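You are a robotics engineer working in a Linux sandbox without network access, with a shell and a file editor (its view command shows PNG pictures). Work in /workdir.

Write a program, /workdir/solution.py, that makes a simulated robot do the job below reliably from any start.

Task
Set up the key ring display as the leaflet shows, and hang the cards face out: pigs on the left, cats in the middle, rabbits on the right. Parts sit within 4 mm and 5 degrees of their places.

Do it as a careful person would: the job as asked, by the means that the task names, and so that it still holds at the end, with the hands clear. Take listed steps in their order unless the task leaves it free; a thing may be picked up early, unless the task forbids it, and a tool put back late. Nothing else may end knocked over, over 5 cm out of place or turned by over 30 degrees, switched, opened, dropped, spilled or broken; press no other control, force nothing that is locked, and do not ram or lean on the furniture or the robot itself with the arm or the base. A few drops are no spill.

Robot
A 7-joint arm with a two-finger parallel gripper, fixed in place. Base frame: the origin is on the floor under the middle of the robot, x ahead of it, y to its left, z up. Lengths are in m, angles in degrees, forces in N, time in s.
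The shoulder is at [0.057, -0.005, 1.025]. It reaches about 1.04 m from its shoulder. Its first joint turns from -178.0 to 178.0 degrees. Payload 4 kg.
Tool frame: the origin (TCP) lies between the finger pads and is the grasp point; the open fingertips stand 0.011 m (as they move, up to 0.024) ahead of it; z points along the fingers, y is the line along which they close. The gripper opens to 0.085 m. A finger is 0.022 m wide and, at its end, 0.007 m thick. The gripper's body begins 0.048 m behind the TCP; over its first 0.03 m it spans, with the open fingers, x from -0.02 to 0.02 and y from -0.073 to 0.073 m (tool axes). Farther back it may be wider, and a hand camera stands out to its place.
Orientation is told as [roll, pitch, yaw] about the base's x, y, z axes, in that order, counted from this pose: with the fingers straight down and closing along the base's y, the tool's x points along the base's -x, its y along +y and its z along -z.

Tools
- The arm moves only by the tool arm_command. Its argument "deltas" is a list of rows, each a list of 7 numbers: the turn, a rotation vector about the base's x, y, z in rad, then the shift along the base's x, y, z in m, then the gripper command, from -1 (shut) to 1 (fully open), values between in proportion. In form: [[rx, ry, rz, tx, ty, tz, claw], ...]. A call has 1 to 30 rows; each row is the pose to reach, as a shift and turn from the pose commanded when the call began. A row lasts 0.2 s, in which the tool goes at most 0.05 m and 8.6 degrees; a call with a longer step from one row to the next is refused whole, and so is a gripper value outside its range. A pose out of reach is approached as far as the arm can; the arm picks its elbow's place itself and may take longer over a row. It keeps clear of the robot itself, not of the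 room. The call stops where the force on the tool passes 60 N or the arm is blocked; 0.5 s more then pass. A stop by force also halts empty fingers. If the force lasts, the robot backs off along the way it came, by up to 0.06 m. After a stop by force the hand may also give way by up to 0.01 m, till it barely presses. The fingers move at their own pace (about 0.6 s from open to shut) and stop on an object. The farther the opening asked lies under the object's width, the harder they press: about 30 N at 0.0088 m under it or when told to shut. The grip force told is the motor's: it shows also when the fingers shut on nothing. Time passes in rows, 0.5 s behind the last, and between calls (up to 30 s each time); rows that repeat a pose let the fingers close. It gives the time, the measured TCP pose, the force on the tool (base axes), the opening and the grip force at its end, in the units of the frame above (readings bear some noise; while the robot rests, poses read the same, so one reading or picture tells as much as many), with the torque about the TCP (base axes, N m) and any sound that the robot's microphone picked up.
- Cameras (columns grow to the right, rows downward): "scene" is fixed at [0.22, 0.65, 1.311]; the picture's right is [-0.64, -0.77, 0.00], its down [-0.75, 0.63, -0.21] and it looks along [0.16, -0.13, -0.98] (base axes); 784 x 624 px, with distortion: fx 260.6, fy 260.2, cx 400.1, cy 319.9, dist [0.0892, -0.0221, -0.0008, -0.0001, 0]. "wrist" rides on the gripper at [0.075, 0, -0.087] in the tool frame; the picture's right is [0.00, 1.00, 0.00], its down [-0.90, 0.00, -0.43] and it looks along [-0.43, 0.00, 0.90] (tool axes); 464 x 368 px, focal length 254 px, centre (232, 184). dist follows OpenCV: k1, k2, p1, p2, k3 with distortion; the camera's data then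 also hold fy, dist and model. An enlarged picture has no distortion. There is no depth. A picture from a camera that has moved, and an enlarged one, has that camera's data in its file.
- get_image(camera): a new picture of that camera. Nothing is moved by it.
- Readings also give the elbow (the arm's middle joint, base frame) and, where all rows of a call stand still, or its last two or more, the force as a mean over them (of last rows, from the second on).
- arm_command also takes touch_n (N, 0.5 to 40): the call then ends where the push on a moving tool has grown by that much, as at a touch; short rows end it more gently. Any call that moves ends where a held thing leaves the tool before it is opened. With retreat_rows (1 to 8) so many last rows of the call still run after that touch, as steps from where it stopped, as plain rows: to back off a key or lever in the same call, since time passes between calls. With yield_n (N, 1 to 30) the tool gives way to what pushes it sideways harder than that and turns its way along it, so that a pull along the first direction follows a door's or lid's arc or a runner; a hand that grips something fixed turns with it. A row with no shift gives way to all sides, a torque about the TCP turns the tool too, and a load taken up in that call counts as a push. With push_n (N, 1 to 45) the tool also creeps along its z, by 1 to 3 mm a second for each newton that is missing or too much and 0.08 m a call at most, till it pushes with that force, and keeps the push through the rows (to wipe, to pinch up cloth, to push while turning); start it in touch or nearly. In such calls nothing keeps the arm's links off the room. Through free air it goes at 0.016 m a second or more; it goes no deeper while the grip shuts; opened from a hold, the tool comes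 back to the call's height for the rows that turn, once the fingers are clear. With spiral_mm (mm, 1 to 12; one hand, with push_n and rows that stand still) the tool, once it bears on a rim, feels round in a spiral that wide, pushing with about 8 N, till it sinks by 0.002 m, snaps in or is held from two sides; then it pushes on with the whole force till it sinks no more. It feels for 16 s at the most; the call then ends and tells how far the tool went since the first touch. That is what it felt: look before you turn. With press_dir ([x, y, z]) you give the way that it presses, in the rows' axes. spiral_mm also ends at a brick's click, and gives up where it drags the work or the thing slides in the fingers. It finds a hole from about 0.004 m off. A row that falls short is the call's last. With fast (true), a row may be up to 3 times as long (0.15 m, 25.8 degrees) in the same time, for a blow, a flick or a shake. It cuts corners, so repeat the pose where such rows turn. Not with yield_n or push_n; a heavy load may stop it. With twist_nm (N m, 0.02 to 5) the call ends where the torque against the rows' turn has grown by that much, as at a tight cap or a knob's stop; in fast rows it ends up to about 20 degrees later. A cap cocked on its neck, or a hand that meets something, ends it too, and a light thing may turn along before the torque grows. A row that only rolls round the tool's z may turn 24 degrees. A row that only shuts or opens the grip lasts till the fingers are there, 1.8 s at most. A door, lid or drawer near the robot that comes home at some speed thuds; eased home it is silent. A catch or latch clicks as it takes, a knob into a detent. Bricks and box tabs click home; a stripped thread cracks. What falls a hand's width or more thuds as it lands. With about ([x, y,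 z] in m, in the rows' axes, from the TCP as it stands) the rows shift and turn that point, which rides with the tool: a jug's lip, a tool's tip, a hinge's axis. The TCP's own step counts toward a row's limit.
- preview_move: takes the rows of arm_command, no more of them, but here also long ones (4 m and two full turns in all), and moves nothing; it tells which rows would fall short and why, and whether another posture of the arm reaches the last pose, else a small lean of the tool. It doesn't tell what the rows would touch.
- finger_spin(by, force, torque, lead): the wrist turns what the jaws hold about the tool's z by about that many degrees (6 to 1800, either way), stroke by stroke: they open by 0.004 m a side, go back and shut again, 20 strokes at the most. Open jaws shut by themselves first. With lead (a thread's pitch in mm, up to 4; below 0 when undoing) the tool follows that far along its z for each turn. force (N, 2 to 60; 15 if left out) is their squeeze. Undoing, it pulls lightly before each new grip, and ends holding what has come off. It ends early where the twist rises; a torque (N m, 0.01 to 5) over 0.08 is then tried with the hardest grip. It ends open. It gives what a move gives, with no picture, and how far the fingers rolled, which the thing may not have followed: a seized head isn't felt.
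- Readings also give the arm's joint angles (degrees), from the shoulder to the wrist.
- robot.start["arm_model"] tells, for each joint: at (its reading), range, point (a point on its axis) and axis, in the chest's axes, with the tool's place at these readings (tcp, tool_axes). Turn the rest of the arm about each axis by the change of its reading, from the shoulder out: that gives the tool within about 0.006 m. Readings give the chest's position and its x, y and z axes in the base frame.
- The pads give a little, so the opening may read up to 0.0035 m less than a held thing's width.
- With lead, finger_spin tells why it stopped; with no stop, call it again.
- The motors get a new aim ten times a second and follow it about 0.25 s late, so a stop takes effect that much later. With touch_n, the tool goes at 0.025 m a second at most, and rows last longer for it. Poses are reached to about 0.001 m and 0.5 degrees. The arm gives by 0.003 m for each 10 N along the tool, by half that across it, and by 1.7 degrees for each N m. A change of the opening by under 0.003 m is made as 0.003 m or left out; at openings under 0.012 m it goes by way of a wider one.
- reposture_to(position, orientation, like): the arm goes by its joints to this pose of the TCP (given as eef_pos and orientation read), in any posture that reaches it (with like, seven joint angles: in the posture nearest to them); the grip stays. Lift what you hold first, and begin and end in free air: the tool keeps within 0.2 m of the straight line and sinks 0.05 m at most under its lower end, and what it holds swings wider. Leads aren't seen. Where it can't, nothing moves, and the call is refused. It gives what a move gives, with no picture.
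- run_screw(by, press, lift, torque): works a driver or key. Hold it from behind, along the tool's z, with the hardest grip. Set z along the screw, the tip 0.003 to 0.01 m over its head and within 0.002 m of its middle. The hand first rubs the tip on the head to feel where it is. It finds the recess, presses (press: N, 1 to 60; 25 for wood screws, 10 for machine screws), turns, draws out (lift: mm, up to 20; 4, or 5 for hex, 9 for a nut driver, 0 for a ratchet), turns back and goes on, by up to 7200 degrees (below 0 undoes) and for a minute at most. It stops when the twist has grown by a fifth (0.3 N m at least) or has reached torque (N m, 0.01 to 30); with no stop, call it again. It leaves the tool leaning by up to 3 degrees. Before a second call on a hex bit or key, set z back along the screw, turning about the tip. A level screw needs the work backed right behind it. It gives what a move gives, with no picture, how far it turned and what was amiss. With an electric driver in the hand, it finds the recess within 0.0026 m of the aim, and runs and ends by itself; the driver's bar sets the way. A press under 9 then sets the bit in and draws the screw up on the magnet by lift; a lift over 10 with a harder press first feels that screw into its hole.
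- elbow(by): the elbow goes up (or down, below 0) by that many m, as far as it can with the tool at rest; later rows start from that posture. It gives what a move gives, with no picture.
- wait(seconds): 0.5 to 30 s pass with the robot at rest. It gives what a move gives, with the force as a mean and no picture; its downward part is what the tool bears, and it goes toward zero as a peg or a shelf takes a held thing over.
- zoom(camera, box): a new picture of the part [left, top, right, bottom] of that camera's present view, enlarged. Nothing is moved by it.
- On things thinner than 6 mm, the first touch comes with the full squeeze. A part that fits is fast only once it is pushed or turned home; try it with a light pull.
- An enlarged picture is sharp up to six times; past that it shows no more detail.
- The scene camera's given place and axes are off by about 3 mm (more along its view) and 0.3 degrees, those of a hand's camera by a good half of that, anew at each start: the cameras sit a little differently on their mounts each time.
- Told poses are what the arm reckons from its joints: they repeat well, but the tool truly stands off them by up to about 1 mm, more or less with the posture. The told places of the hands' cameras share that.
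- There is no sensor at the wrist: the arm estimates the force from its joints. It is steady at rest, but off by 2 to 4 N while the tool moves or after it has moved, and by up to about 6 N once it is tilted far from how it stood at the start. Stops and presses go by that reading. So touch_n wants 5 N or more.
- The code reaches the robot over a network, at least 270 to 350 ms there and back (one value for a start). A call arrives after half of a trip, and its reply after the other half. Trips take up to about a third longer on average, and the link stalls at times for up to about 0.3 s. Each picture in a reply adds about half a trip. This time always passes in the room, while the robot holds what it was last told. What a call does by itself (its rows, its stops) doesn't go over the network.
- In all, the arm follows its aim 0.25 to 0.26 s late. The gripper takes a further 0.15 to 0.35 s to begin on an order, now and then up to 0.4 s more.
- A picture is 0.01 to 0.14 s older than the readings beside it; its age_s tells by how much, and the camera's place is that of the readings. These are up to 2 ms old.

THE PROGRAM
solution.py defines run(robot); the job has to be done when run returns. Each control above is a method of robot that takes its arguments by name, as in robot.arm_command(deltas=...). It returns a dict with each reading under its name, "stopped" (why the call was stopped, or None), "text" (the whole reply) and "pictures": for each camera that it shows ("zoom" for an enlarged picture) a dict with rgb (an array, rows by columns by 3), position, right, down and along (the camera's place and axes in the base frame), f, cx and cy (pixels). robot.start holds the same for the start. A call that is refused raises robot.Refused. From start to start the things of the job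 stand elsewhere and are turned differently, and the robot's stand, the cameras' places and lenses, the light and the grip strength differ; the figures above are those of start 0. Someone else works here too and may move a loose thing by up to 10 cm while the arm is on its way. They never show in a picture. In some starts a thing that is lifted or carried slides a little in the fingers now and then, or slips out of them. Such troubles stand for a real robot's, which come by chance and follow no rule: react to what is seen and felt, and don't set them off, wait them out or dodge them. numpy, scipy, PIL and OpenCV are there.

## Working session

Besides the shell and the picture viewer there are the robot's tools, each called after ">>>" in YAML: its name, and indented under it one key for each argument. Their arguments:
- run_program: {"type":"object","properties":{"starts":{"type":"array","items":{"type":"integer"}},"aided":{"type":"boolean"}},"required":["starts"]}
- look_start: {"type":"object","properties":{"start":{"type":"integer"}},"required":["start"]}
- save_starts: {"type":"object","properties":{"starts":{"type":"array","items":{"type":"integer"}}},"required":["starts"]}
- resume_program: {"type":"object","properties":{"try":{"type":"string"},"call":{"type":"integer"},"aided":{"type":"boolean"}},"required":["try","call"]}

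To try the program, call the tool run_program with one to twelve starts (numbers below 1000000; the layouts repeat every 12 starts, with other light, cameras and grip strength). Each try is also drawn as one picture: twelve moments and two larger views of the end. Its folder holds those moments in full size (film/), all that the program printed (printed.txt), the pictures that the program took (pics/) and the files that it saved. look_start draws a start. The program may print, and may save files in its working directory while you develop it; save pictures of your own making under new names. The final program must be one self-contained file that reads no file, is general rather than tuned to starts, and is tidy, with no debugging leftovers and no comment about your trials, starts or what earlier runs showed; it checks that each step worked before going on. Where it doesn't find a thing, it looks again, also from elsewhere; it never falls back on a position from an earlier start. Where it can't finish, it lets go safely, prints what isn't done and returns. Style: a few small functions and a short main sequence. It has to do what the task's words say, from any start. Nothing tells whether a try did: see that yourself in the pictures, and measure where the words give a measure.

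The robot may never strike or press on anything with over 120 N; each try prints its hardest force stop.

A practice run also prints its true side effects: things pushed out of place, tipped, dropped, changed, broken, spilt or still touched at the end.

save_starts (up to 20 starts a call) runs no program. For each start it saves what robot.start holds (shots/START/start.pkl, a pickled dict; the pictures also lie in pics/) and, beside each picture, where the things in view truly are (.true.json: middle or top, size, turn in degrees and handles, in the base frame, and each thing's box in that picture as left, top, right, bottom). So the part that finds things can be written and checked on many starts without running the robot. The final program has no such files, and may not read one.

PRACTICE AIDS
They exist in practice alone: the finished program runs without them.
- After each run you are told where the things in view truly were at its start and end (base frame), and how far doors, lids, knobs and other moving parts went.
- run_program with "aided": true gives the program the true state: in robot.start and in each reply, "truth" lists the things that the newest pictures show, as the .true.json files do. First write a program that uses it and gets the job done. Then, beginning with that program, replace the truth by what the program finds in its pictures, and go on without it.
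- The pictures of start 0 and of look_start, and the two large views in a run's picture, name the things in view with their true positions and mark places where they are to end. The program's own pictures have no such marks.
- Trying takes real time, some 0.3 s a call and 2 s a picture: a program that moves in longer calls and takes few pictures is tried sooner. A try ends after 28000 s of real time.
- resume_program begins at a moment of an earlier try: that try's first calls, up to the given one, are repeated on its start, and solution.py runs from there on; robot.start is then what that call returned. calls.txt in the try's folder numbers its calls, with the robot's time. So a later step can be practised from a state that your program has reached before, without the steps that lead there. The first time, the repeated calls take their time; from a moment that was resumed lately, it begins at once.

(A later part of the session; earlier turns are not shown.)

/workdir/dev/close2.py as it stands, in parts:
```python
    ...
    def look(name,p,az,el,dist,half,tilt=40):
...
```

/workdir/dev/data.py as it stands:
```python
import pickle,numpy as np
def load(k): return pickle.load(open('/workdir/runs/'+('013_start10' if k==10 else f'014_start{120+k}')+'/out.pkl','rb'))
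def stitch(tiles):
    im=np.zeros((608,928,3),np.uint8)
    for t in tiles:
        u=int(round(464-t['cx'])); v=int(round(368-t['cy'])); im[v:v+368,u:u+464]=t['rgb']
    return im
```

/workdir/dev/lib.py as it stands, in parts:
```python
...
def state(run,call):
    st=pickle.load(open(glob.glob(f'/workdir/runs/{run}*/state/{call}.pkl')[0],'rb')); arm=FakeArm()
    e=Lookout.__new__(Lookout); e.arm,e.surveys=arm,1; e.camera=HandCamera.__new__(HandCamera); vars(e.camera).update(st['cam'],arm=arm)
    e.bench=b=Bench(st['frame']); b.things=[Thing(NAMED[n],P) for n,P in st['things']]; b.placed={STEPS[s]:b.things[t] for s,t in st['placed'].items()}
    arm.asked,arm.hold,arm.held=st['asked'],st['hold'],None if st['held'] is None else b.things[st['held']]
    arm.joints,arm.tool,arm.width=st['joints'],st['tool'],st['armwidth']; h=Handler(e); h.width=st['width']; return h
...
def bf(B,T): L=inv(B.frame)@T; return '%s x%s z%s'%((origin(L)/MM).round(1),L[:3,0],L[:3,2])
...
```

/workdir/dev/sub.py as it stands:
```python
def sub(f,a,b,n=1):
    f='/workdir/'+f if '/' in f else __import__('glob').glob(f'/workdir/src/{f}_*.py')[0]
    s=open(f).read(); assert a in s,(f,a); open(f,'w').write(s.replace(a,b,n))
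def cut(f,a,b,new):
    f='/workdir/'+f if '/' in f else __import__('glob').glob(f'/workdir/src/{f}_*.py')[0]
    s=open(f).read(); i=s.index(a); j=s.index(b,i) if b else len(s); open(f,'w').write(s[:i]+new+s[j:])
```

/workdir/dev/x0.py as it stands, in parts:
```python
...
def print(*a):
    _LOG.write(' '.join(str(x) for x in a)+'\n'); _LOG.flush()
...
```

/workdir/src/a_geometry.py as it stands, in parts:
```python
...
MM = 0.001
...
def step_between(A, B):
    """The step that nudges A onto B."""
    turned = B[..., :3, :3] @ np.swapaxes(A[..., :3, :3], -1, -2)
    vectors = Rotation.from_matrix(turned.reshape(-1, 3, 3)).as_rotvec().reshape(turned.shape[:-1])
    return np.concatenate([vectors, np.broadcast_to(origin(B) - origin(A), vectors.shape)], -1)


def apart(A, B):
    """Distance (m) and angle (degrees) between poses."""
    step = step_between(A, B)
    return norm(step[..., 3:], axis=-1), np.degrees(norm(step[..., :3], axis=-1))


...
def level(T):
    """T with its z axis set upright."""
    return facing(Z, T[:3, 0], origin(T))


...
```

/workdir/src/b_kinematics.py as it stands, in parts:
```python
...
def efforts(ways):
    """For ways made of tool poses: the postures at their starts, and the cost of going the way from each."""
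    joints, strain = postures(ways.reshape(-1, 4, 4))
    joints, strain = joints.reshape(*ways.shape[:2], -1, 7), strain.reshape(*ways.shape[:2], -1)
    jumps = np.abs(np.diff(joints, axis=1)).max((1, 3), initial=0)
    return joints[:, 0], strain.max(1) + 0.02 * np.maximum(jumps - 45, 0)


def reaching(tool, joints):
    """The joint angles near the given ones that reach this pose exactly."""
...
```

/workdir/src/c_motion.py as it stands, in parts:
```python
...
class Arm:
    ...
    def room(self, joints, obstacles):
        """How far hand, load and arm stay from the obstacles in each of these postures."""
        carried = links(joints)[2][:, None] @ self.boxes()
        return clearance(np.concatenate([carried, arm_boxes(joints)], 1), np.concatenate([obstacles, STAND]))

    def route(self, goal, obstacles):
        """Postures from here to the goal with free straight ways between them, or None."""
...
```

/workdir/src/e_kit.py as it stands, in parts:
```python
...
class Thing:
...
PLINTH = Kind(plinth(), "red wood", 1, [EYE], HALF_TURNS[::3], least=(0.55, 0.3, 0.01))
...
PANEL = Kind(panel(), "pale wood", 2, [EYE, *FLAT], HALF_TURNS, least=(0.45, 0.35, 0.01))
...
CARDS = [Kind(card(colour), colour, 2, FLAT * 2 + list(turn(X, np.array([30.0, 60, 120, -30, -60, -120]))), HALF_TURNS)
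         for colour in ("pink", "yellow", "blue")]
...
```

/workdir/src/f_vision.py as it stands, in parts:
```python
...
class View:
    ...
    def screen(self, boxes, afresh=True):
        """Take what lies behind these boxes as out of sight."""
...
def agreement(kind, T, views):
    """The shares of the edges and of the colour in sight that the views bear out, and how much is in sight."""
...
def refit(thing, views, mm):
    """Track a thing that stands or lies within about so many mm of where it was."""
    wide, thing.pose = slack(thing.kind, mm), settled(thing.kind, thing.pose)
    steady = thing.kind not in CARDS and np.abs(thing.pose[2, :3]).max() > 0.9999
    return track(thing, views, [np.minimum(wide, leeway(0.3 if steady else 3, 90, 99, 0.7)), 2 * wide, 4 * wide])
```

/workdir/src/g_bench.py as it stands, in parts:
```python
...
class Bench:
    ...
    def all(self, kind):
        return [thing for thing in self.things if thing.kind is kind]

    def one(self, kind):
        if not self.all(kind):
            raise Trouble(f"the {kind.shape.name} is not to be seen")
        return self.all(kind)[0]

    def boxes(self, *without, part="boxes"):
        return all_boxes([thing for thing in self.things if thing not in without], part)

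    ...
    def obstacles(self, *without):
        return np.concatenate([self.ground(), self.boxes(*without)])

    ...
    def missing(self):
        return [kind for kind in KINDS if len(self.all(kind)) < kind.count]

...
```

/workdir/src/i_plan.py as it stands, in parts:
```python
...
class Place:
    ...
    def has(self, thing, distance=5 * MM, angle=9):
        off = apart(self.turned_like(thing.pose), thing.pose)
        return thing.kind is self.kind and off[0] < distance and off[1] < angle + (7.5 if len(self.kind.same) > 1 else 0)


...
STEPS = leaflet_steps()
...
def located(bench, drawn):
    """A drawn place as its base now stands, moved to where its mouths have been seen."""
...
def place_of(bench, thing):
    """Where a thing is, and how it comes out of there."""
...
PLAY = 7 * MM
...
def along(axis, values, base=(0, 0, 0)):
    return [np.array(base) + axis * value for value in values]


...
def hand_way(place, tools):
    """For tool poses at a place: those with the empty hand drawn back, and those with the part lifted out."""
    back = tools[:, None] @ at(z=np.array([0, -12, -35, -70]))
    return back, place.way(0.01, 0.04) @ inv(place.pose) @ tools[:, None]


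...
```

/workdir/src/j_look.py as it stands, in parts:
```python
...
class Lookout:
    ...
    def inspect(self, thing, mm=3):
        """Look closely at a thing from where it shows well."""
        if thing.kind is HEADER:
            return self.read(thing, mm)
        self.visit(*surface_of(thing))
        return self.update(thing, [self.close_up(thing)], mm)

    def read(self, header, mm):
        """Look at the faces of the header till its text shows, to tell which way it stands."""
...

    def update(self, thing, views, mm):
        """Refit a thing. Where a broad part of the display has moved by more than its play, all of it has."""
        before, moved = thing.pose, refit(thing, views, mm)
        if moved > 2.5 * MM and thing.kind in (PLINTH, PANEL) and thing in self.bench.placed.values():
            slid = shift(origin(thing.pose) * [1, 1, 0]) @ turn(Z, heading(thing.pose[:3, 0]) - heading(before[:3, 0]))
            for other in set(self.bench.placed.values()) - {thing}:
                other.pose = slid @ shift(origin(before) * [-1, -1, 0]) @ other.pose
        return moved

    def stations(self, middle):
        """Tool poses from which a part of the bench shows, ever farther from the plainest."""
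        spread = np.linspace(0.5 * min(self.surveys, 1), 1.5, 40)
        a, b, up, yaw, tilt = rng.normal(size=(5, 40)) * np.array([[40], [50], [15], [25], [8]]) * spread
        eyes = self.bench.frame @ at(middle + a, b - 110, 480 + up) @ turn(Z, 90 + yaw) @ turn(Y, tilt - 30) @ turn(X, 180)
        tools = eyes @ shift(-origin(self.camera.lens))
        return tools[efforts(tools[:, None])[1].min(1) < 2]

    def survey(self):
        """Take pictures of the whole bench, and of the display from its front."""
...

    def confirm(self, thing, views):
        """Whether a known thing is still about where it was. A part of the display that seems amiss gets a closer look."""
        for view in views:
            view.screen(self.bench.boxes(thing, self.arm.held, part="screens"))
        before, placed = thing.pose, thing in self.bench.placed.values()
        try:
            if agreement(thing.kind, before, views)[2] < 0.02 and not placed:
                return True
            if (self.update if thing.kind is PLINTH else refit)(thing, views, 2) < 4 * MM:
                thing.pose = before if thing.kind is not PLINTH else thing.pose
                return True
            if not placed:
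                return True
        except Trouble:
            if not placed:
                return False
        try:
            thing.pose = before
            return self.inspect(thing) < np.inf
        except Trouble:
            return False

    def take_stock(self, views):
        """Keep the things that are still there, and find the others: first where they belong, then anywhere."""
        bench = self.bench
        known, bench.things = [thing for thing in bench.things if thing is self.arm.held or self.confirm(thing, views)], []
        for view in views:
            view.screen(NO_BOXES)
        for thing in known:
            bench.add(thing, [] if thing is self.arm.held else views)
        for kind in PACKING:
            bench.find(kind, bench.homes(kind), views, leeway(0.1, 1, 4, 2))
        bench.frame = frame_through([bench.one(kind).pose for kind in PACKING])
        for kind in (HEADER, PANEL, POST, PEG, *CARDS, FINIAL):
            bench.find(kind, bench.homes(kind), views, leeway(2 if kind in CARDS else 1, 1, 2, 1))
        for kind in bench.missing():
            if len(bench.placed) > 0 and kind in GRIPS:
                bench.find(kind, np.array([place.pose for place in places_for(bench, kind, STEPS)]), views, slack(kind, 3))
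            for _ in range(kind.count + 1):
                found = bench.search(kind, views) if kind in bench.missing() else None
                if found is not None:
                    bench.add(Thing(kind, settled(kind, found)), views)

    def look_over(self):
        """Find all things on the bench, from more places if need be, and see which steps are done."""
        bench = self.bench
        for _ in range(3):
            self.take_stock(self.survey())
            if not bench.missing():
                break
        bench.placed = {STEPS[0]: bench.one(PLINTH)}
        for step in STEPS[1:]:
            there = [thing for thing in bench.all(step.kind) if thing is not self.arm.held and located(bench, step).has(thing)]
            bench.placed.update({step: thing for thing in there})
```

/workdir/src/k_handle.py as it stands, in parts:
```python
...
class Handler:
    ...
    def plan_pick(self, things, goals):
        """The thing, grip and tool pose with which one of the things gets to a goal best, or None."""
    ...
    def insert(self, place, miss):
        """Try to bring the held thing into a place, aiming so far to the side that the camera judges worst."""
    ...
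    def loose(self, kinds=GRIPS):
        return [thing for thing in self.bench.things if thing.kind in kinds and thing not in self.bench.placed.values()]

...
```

```bash
cd /workdir && cut -c1-130 runs/029_start5/log.txt | awk '!(/fit#/ && prev==$1 && /peg|panel/ && c++>=0 && 0) {print; prev=$1}' | head -120
```

```text
318 0s carry_out step8 peg
318 7s pick peg[317 -116 32] x[1 0 0] z[0 0 1] grip8@[1 0 16] z[0.7 0 -0.7] x[-0.7 0 -0.7] 
321 12s fit#1 peg [0.88 0.74] [-0.1 0 3.1] [2.3 0.7 -0.4] ERR [1.4 1.2 0.1]
323 13s fit#2 peg [0.81 0.8] [0 0 0] [-0.9 0.1 -0.3] ERR [0.6 0.6 -0.2]
326 16s grasp -> True w8.1 g26
328 18s fit#3 peg [0.77 0.6] [0.1 0 -0.1] [0.9 -0.7 0.1] ERR [0.6 1.2 -1]
328 18s fit#4 peg [0.8 0.61] [-0.2 2.7 0.2] [1.2 -0.6 -0.2] ERR [-1.1 -0.7 -1.7]
328 18s put step8 peg[-64 78 103] x[1 0 0] z[0 -1 0.2] 
331 25s fit#5 peg [0.83 0.53] [-0.4 -0.1 0.5] [-1 0.7 0.4] ERR [-1.3 -0.8 0.4]
336 29s fit#6 panel [0.77 0.59] [-0.7 0.3 -0.2] [-1.4 2.2 -0.8] ERR [-2.2 -0.7 -1.5]
336 29s fit#7 panel [0.78 0.63] [0.9 -2.6 -0.2] [0.5 3.4 -1] ERR [-2.3 0.8 -1.7]
336 30s fit#8 panel [0.77 0.63] [-1.5 2.1 0.4] [2.2 -1.1 2] ERR [-2.3 0.8 -1.7]
338 32s fit#9 peg [0.85 0.65] [0.4 -0.1 -0.4] [-0.6 -0.2 0.5] ERR [-1.7 -0.7 -1]
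342 36s fit#10 panel [0.82 0.38] [0.2 -0.3 0.2] [0.6 0.1 0] ERR [-1.8 -0.2 -1.5]
343 38s arm_command 8 F [-1.1 -3.1 3.3] w8.1 
344 39s fit#11 panel [0.84 0.31] [-0.8 0.8 -0.2] [1.3 1.4 0.5] ERR [-1.9 0.3 -1]
344 39s insert 0.0 -> True left 0.2 
347 43s fit#12 peg [0.7 0.37] [1 -0.9 0.1] [-2.8 -4 -0.1] ERR [-0.9 -3 -0.2]
347 43s fit#13 peg [0.73 0.49] [5.3 7.6 6] [-5.5 -8.9 -3] ERR [-2.2 -9.5 -1.3]
347 44s fit#14 peg [0.6 0.9] [31.8 43.6 -46.9] [-12.6 16.3 0.1] ERR [-26.2 4.7 7.4]
347 44s carry_out step9 peg
347 48s pick peg[263 -116 32] x[1 0 0] z[0 0 1] grip8@[1 0 16] z[0.7 0 -0.7] x[-0.7 0 -0.7] 
351 54s fit#15 peg [0.79 0.97] [-0.2 0 0.5] [0.5 0.9 -0.1] ERR [0.3 0.6 0.3]
353 55s fit#16 peg [0.84 0.85] [-0.2 0 0.1] [-0.6 0 0.3] ERR [-0.1 0.2 0.6]
356 58s grasp -> True w8.1 g27
358 60s fit#17 peg [0.86 0.69] [-0.6 0 0.6] [0.8 -0.1 1.2] ERR [-0.3 0.5 -1.1]
358 61s put step9 peg[-4 81 102] x[1 0 0] z[0 -1 0.2] 
361 68s fit#18 peg [0.82 0.65] [0 0 0.1] [-1 0.4 -0.2] ERR [-1.7 -0.3 -0.4]
365 72s fit#19 panel [0.77 0.58] [-0.3 0.1 0.1] [-1.4 -1.4 -0.3] ERR [-1.9 -0.3 -1.3]
365 72s fit#20 panel [0.81 0.65] [1.3 -0.1 0.7] [-1.8 0.9 -1] ERR [-1.9 0.6 -1]
367 74s fit#21 peg [0.87 0.65] [0.2 0 -0.2] [0 0.2 -0.1] ERR [-1.7 -0.3 -0.7]
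371 78s fit#22 panel [0.85 0.43] [0.4 -0.4 -0.1] [0.5 0.5 0.2] ERR [-1.9 0.4 -1.1]
372 81s arm_command 9 F [-4.4 -4.8 2.9] w8.1 
373 82s fit#23 panel [0.85 0.53] [-0.8 0.7 0] [1.3 0.6 0.4] ERR [-1.5 0.3 -0.7]
373 82s insert 0.0 -> True left -0.2 
376 86s fit#24 peg [0.85 0.57] [1.4 -1.3 0.2] [-1.3 -2.6 -0.1] ERR [-0.6 -1 0]
376 86s carry_out step10 peg
376 90s pick peg[262 -62 32] x[1 0 0] z[0 0 1] grip8@[1 0 16] z[0.5 0 -0.9] x[-0.9 0 -0.5] 
381 95s fit#25 peg [0.74 0.94] [0 0 -3.6] [-2 -1 0.4] ERR [-0.5 -2.9 0.8]
381 96s fit#26 peg [0.77 0.93] [11.8 -1 -0.9] [0.7 1.5 -0.3] ERR [-0.5 -1.4 2.2]
381 96s fit#27 peg [0.77 0.96] [13.4 -15 72.3] [-4.3 -0.5 1.5] ERR [-0.5 0.9 4]
383 97s fit#28 peg [0.69 0.9] [0 0 0.4] [0.2 0.3 0.1] ERR [-0.6 -2.5 0.9]
383 98s fit#29 peg [0.65 0.95] [6.8 -4.3 -1.4] [1.5 0.5 1.6] ERR [-0.6 -1.7 1.8]
383 98s fit#30 peg [0.65 0.9] [14.2 1.9 -3.9] [1.3 0.3 2.2] ERR [-0.6 -1 2.2]
386 101s grasp -> True w8.1 g26
388 104s fit#31 peg [0.86 0.75] [0.2 0.1 -0.1] [2.6 -0.3 0.5] ERR [-0.4 0.6 -0.3]
388 104s put step10 peg[58 80 103] x[1 0 0] z[0 -1 0.2] 
390 111s REFUSED reposture_to it found no way there; nothing moved
393 114s fit#32 peg [0.83 0.72] [0 0 0] [-0.7 0.1 -0.5] ERR [-2.6 -0.7 -1.4]
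397 118s fit#33 panel [0.77 0.67] [-0.1 0.3 0.2] [-2.3 -0.2 -0.8] ERR [-2.9 -0.1 -1.6]
397 118s fit#34 panel [0.78 0.64] [-0.9 0.6 0.4] [-0.7 1 -0.5] ERR [-3 -0.5 -1.7]
397 118s fit#35 panel [0.78 0.66] [-0.3 0.8 0.6] [-4.3 -2.3 -2.7] ERR [-3 -0.3 -1.7]
400 120s fit#36 peg [0.88 0.9] [0 0 0] [0.3 -0.2 0.3] ERR [-2.9 0.2 -0.9]
404 125s fit#37 panel [0.73 0.44] [0.1 -0.1 -0.2] [0.2 0.3 0.1] ERR [-2.9 0.3 -1.4]
404 125s fit#38 panel [0.82 0.53] [0.5 -1 0.8] [4 2.4 3.8] ERR [-3.1 0.8 -0.7]
405 128s arm_command 9 F [-3.6 -3.2 2.5] w8.1 
406 129s fit#39 panel [0.84 0.66] [-0.1 0.1 0.2] [1.6 1.5 0.4] ERR [-3.6 0.4 -1]
406 129s insert 0.0 -> True left 0.1 
409 133s fit#40 peg [0.82 0.9] [1.6 -1.6 0.1] [-2.9 -2.3 -0.1] ERR [-3.5 -1.2 -0.4]
409 133s carry_out step11 pink card
409 136s pick pink card[475 76 6] x[-0.5 0.9 0] z[0.9 0.4 -0.2] grip46@[0 -5 10] z[0 -1 0.3] x[0 -0.3 -1] 
410 141s TROUBLE Trouble('the arm found no way') ['carry_out', 'bring', 'pick', 'travel']
410 141s look_over
434 166s inspect header[-7 101 222] x[1 0 0] z[0 0 1]
436 169s fit#41 header [0.89 0.92] [0.2 -0.2 -0.3] [1.8 -2.5 1.7] 
436 173s inspect peg[57 77 102] x[0.3 -0.2 -1] z[0 -1 0.2]
439 178s fit#42 peg [0.64 0.73] [-1.4 1.1 0.4] [-4.9 -5.7 -0.1] ERR [-3 -8.7 -0.4]
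439 178s fit#43 peg [0.61 0.83] [-1.5 -12.5 1.7] [-9.7 -8.5 3.2] ERR [-2.9 -11.9 1.2]
439 178s fit#44 peg [0.62 0.76] [56.6 -15.9 47.9] [-10.5 -3.2 -8.7] ERR [-3.6 -9.1 -9.7]
439 179s inspect peg[-67 77 102] x[-0.5 -0.2 -0.9] z[0 -1 0.2]
442 182s fit#45 peg [0.37 0.97] [0.8 -0.2 14.1] [-1.6 -8.4 0] ERR [1.9 -9.4 0.7]
442 182s fit#46 peg [0.51 0.99] [26.5 -5.4 -4.4] [-18.5 -6.4 -0.6] ERR [-11.1 -18.9 2.3]
442 183s fit#47 peg [0.49 1] [-8 6.2 2.5] [-4 -16.8 -1.1] ERR [-12.1 -18.4 -6.5]
442 183s inspect peg[-4 79 102] x[-0.5 -0.1 -0.9] z[0 -1 0.2]
445 186s fit#48 peg [0.86 0.69] [0.7 -1 -1] [-0.9 0.3 -0.1] ERR [-2.7 -1 -0.1]
445 191s inspect plinth[-5 87 13] x[1 0 0] z[0 0 1]
448 197s fit#49 plinth [0.95 0.88] [-0.2 -0.1 -0.3] [1.8 -4.8 0.7] ERR [0.2 -1 -1.9]
448 199s inspect finial[-109 99 238] x[-1 0 0.1] z[0.1 0 1]
448 200s REFUSED reposture_to it found no way there; nothing moved
449 201s REFUSED reposture_to it found no way there; nothing moved
450 202s REFUSED reposture_to it found no way there; nothing moved
453 204s fit#50 finial [0.87 0.87] [0 0 1.7] [-5.1 5.6 0.5] 
453 205s inspect finial[120 94 239] x[-1 0 0] z[0 0 1]
456 209s fit#51 finial [0.84 0.89] [0 0 4] [-3.3 3.8 0] 
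456 209s missing [] undone [2, 3, 4, 5, 6, 8, 9, 10, 11, 12, 13, 14, 15, 16, 17, 18, 19]
456 209s carry_out step2 post
456 209s pick post[115 94 115] x[-1 0 0] z[0 0 1] grip30@[8 0 -2] z[1 0 -0.3] x[0.3 0 1] 
459 212s fit#52 post [0.95 0.18] [-0.2 0 1] [-2 7 0] ERR [-0.8 -0.8 -2.8]
459 212s pick post[108 97 115] x[-1 0 0] z[0 0 1] grip30@[8 0 -2] z[1 0 -0.3] x[0.3 0 1] 
462 214s fit#53 post [0.96 0.15] [-0.2 0 0] [-0.4 0.4 0] ERR [-1.3 -0.8 -2.8]
464 215s fit#54 post [0.92 0.13] [-0.2 0 0.2] [-0.1 -0.2 0] ERR [-1.2 -1 -2.8]
467 219s grasp -> True w29.9 g26
469 224s fit#55 post [0.94 0.09] [0 -0.9 0] [0.1 -0.2 0.2] ERR [-1.2 -0.7 -2.7]
469 224s put step2 post[110 96 116] x[-1 0 0] z[0 0 1] 
469 224s TROUBLE Trouble('the arm found no way') ['carry_out', 'bring', 'put', 'travel']
469 224s END t 899.7
```

```bash
cd /workdir && python - <<'E'
import sys; sys.path.insert(0,'dev')
from sub import *
cut('j','    def update(','    def stations','''    def update(self, thing, views, mm):
        """Refit a thing. Where it is a broad part of the display, the other parts go along."""
        before, moved = thing.pose, refit(thing, views, mm)
        if thing.kind in (PLINTH, PANEL) and thing in self.bench.placed.values():
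            for other in set(self.bench.placed.values()) - {thing}:
                other.pose = level(thing.pose) @ inv(level(before)) @ other.pose
        return moved

''')
cut('j','    def confirm','    def take_stock','''    def confirm(self, thing, views):
        """Whether a known loose thing is still about where it was, as far as the views can tell."""
        for view in views:
            view.screen(self.bench.boxes(thing, self.arm.held, part="screens"))
        before = thing.pose
        try:
            if agreement(thing.kind, before, views)[2] > 0.02 and refit(thing, views, 2) < 3 * MM:
                thing.pose = before
        except Trouble:
            return False
        return True

    def still_there(self, step, views):
        """Whether the part of a step is still in the display; if the views leave a doubt, it gets a closer look."""
        part = self.bench.placed[step]
        if any(earlier is step for later in self.bench.placed for earlier, _ in later.mouths):
            return True
        self.bench.things.remove(part)
        copy = Thing(part.kind, part.pose)
        there = self.confirm(copy, views) and step_between(part.pose, copy.pose)[3:] @ Z > -5 * MM
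        if not there or apart(copy.pose, part.pose)[0] > 5 * MM or agreement(part.kind, part.pose, views)[2] < 0.02:
            try:
                copy.pose = part.pose
                there = self.inspect(copy) < 0.03 and apart(copy.pose, part.pose)[0] < 0.012
            except Trouble:
                there = False
        self.bench.things += [part] * bool(there)
        return there

    def check_display(self, views):
        """Find the display again, and strike off the parts that have left it."""
        placed = self.bench.placed
        self.inspect(placed[STEPS[0]], 6)
        for step in reversed(STEPS[1:]):
            if step in placed and not self.still_there(step, views):
                del placed[step]

''')
sub('j','''        known, bench.things = [thing for thing in bench.things if thing is self.arm.held or self.confirm(thing, views)], []
''','''        sure = [self.arm.held, *bench.placed.values()]
        known, bench.things = [thing for thing in bench.things if thing in sure or self.confirm(thing, views)], []
''')
cut('j','    def look_over',None,'''    def look_over(self):
        """Find all things on the bench, from more places if need be, and see which steps are done."""
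        bench = self.bench
        for attempt in range(3):
            views = self.survey()
            if len(bench.placed) == 1:
                bench.placed.clear()
            if bench.placed and not attempt:
                self.check_display(views)
            self.take_stock(views)
            if not bench.missing():
                break
        bench.placed[STEPS[0]] = bench.one(PLINTH)
        for step in STEPS[1:]:
            for thing in bench.all(step.kind):
                if thing not in (self.arm.held, *bench.placed.values()) and located(bench, step).has(thing):
                    bench.placed.setdefault(step, thing)


''')
sub('j','''there = self.confirm(copy, views) and step_between(part.pose, copy.pose)[3:] @ Z > -5 * MM''','''there = self.confirm(copy, views)''')
E
cat > tmp/t2.py <<'E'
exec(open('/workdir/dev/lib.py').read())
h=state('029',409); B=h.bench; arm=h.arm
for t in B.things:
    if t.kind in CARDS: print(t.kind.shape.name,bf(B,t.pose))
th,grip,tool=h.plan_pick(h.loose([CARDS[0]]),[located(B,STEPS[11])]); print(bf(B,tool),grip.flaw)
(back,),(lifted,)=hand_way(place_of(B,th),tool[None]); arm.width=grip.width+PLAY
(joints,),(cost,)=efforts(np.array([[back[-1],tool,lifted[-1]]])); print(np.sort(cost)[:5])
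for k in np.argsort(cost)[:3]:
    q=reaching(back[-1],joints[k]); print(q,arm.room(np.array([arm.joints,q]),B.obstacles()),arm.route(q,B.obstacles()))
print(arm.joints)
E
python tmp/t2.py
```

```text
yellow card [214.   37.5  43.4] x[1.   0.01 0.01] z[-0.01 -0.11  0.99]
blue card [213.9 107.5  43.6] x[ 1.    0.01 -0.  ] z[ 0.   -0.09  1.  ]
blue card [294.1  38.2  43.6] x[1.   0.01 0.  ] z[-0.  -0.1  1. ]
pink card [291.9 166.1   2.7] x[0.31 0.95 0.02] z[-0.95  0.31 -0.01]
pink card [474.6  76.    5.9] x[-0.45  0.89  0.01] z[ 0.86  0.44 -0.25]
yellow card [355.1 132.   21.3] x[1.   0.01 0.02] z[ 0.   -0.93  0.37]
[482.   79.6  19.6] x[-0.89 -0.45 -0.01] z[ 0.01  0.02 -1.  ] 0.04242237770457447
[0.14 0.3  0.34 0.45 0.58]
[ 22.35  47.74  -0.    72.96  -0.06  58.28 140.39] [0.03 0.03] [array([ 78.36,   1.41,   2.24, 111.4 , -62.46, -19.29,  77.85]), array([ 22.35,  47.74,  -0.  ,  72.96,  -0.06,  58.28, 140.39])]
[ 12.51  49.59 -19.52  72.42  17.13  59.76 128.7 ] [0.03 0.03] None
[ 32.47  48.47  19.67  73.5  -17.07  59.83 152.08] [0.03 0.03] [array([ 88.61,   9.83,  -3.02, 112.22, -82.05, -32.6 ,  58.8 ]), array([ 32.47,  48.47,  19.67,  73.5 , -17.07,  59.83, 152.08])]
[ 94.4  28.3   0.9 125.9 -83.8 -40.6  54.1]
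```

```bash
cd /workdir; ls; ls src dev; wc -l src/*
```

```text
dev
pics
runs
shots
solution.py
src
start0
tmp
dev:
build.py
close.py
close2.py
data.py
e.py
fm.py
hooks.py
lib.py
mast.py
sub.py
x0.py
xcal.py

src:
a_geometry.py
b_kinematics.py
c_motion.py
d_shapes.py
e_kit.py
f_vision.py
g_bench.py
h_camera.py
i_plan.py
j_look.py
k_handle.py
l_job.py
  162 src/a_geometry.py
   86 src/b_kinematics.py
  155 src/c_motion.py
  107 src/d_shapes.py
  132 src/e_kit.py
  258 src/f_vision.py
  130 src/g_bench.py
  113 src/h_camera.py
  236 src/i_plan.py
  233 src/j_look.py
  187 src/k_handle.py
  110 src/l_job.py
 1909 total
```

```bash
cd /workdir; cat src/c_motion.py
```

```text
# ---------------------------------------------------------------- moving the arm

FLIP = np.diag([-1.0, 1, -1])
NO_BOXES = np.zeros((0, 4, 4))
STAND = np.array([box((-160, 130), (-100, 210), (600, 750)), box((10, 110), 100, (750, 1000)),
                  box((-160, -35), (90, 210), (750, 1700))])


def between(first, last, degrees=4):
    """Postures along the straight way in joint space."""
    return np.linspace(first, last, int(np.abs(last - first).max() / degrees) + 2)


def swings_wide(first, last):
    """Whether the tool strays too far from the straight line for one reposture."""
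    way = origin(links(between(first, last))[2])
    aside = norm(way - np.linspace(way[0], way[-1], len(way)), axis=1).max()
    return aside > 0.12 or way[:, 2].min() < min(way[0, 2], way[-1, 2]) - 0.03


class Arm:
    """The robot with its last readings, the opening asked of its fingers, and what it holds at which pose in the tool."""

    def __init__(self, robot):
        self.robot, self.asked, self.gripped, self.held, self.hold = robot, OPEN, 0, None, EYE
        self.note(robot.start)

    def take(self, thing):
        self.held, self.hold = thing, inv(self.tool) @ thing.pose

    def boxes(self):
        """The hand and what it holds, in the tool frame."""
        return np.concatenate([hand_boxes(self.width), self.hold @ self.held.kind.shape.boxes if self.held else NO_BOXES])

    def screens(self):
        """What of the hand and its load hides things from its camera, in the tool frame."""
        return np.concatenate([hand_screens(self.width), self.hold @ self.held.kind.shape.screens if self.held else NO_BOXES])

    def note(self, reply):
        rotation = Rotation.from_euler("xyz", reply["orientation"], degrees=True).as_matrix()
        self.tool, self.joints = pose(rotation @ FLIP, reply["eef_pos"]), np.array(reply["joint angles"])
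        self.width, self.force, self.reply = reply["width"], np.array(reply["force"]), reply
        if self.held:
            self.held.pose = self.tool @ self.hold
            if self.width < self.gripped - 3.5 * MM:
                self.held.lost, self.held = True, None
                raise Trouble("a thing slipped out of the fingers")
        return reply["stopped"]

    def rows(self, steps, **options):
        claw = float(np.clip(2 * self.asked / OPEN - 1, -1, 1))
        return self.note(self.robot.arm_command(deltas=[[*map(float, step), claw] for step in steps], **options))

    def fingers(self, opening):
        self.asked = opening
        self.rows(np.zeros((4, 6)))

    def follow(self, poses, **options):
        """Go through these poses, one a row. Gives the reason if the move was stopped."""
        last = self.tool
        for first in range(0, len(poses), 30):
            part = poses[first:first + 30]
            stopped, last = self.rows(step_between(last, part), **options), part[-1]
            if stopped:
                return stopped

    def line(self, goal, pace=0.025, **options):
        return self.follow(straight(self.tool, goal, pace), **options)

    def go(self, goal, pace=0.025):
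        """Go straight through free air, and make sure of having arrived."""
        for _ in range(2):
            if self.line(goal, pace):
                raise Trouble("the arm met something")
            distance, angle = apart(self.tool, goal)
            if distance < 1.5 * MM and angle < 1:
                return
        if distance > 3 * MM or angle > 2:
            raise Trouble("the arm fell short of a pose")

    def feel(self, goal, way, pace, force=6):
        """Come to the goal along a direction, unless something is in the way: a touch that is felt twice in the
        same spot. Gives whether the way was free."""
        left = np.inf
        for _ in range(5):
            before, left = left, (origin(goal) - origin(self.tool)) @ way
            if before - left < MM or before < np.inf and left < 3 * MM:
                break
            if not self.follow(straight(shift(-left * way) @ goal, goal, pace), touch_n=force):
                return True
            pace = min(pace, 2 * MM)
        return False

    def room(self, joints, obstacles):
        """How far hand, load and arm stay from the obstacles in each of these postures."""
        carried = links(joints)[2][:, None] @ self.boxes()
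        return clearance(np.concatenate([carried, arm_boxes(joints)], 1), np.concatenate([obstacles, STAND]))

    def route(self, goal, obstacles):
        """Postures from here to the goal with free straight ways between them, or None."""
        ends = np.array([self.joints, goal])
        here, there = self.room(ends, obstacles)
        needed = min(0.025, here, there) - 3 * MM

        def free(first, last):
            return self.room(between(first, last), obstacles).min() >= needed

        if there < 5 * MM or free(*ends):
            return [goal] if there >= 5 * MM else None
        stops = ends[0] + rng.uniform(0, 1, (300, 1)) * (goal - ends[0])
        stops += rng.normal(size=(300, 7)) * rng.uniform(3, 35, (300, 1)) * [0.5, 0.7, 0.5, 0.7, 0.7, 0.7, 0.7]
        stops = stops[(np.abs(stops) < JOINT_LIMITS).all(1) & (stops[:, 3] > 10)]
        stops = stops[self.room(stops, obstacles) > 0.025]
        stops = stops[np.argsort(norm(stops - ends[0], axis=1) + norm(stops - goal, axis=1))]
        leaving, arriving = [], []
        for stop in stops[:80]:
            leaving += [stop] * int(free(ends[0], stop))
            arriving += [stop] * int(free(stop, goal))
            if leaving and arriving and leaving[-1] is arriving[-1]:
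                return [stop, goal]
        return next(([a, b, goal] for a in leaving[:6] for b in arriving[:6] if free(a, b)), None)

    def reposture(self, joints, splits=3):
        """Go by the joints, in halves where the way is too curved for one go."""
        if not (splits and swings_wide(self.joints, joints)):
            tool = links(joints)[2]
            with warnings.catch_warnings():
                warnings.simplefilter("ignore")
                angles = Rotation.from_matrix(tool[:3, :3] @ FLIP).as_euler("xyz", degrees=True)
            try:
                if self.note(self.robot.reposture_to(position=origin(tool).tolist(), orientation=angles.tolist(),
                                                     like=joints.tolist())):
                    raise Trouble("the arm met something on its way")
                return True
            except self.robot.Refused:
                splits = min(splits, 2)
        return splits and self.reposture((self.joints + joints) / 2, splits - 1) and self.reposture(joints, splits - 1)

    def reach(self, goal, obstacles, then=()):
        """Go round the obstacles to a pose, in a posture from which straight moves reach the poses in then.
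        Gives whether there is a way."""
        (joints,), (cost,) = efforts(np.array([[goal, *then]]))
        cost += 0.004 * np.abs(joints - self.joints).max(1)
        cost += 100 * np.maximum(0.02 - clearance(arm_boxes(joints), np.concatenate([obstacles, STAND])), 0)
        for best in np.argsort(cost)[:min(5, np.isfinite(cost).sum())]:
            stops = self.route(reaching(goal, joints[best]), obstacles)
            if stops and all(self.reposture(stop) for stop in stops):
                return True
        return False

    def travel(self, goal, obstacles, then=()):
        if not self.reach(goal, obstacles, then):
            raise Trouble("the arm found no way")
```

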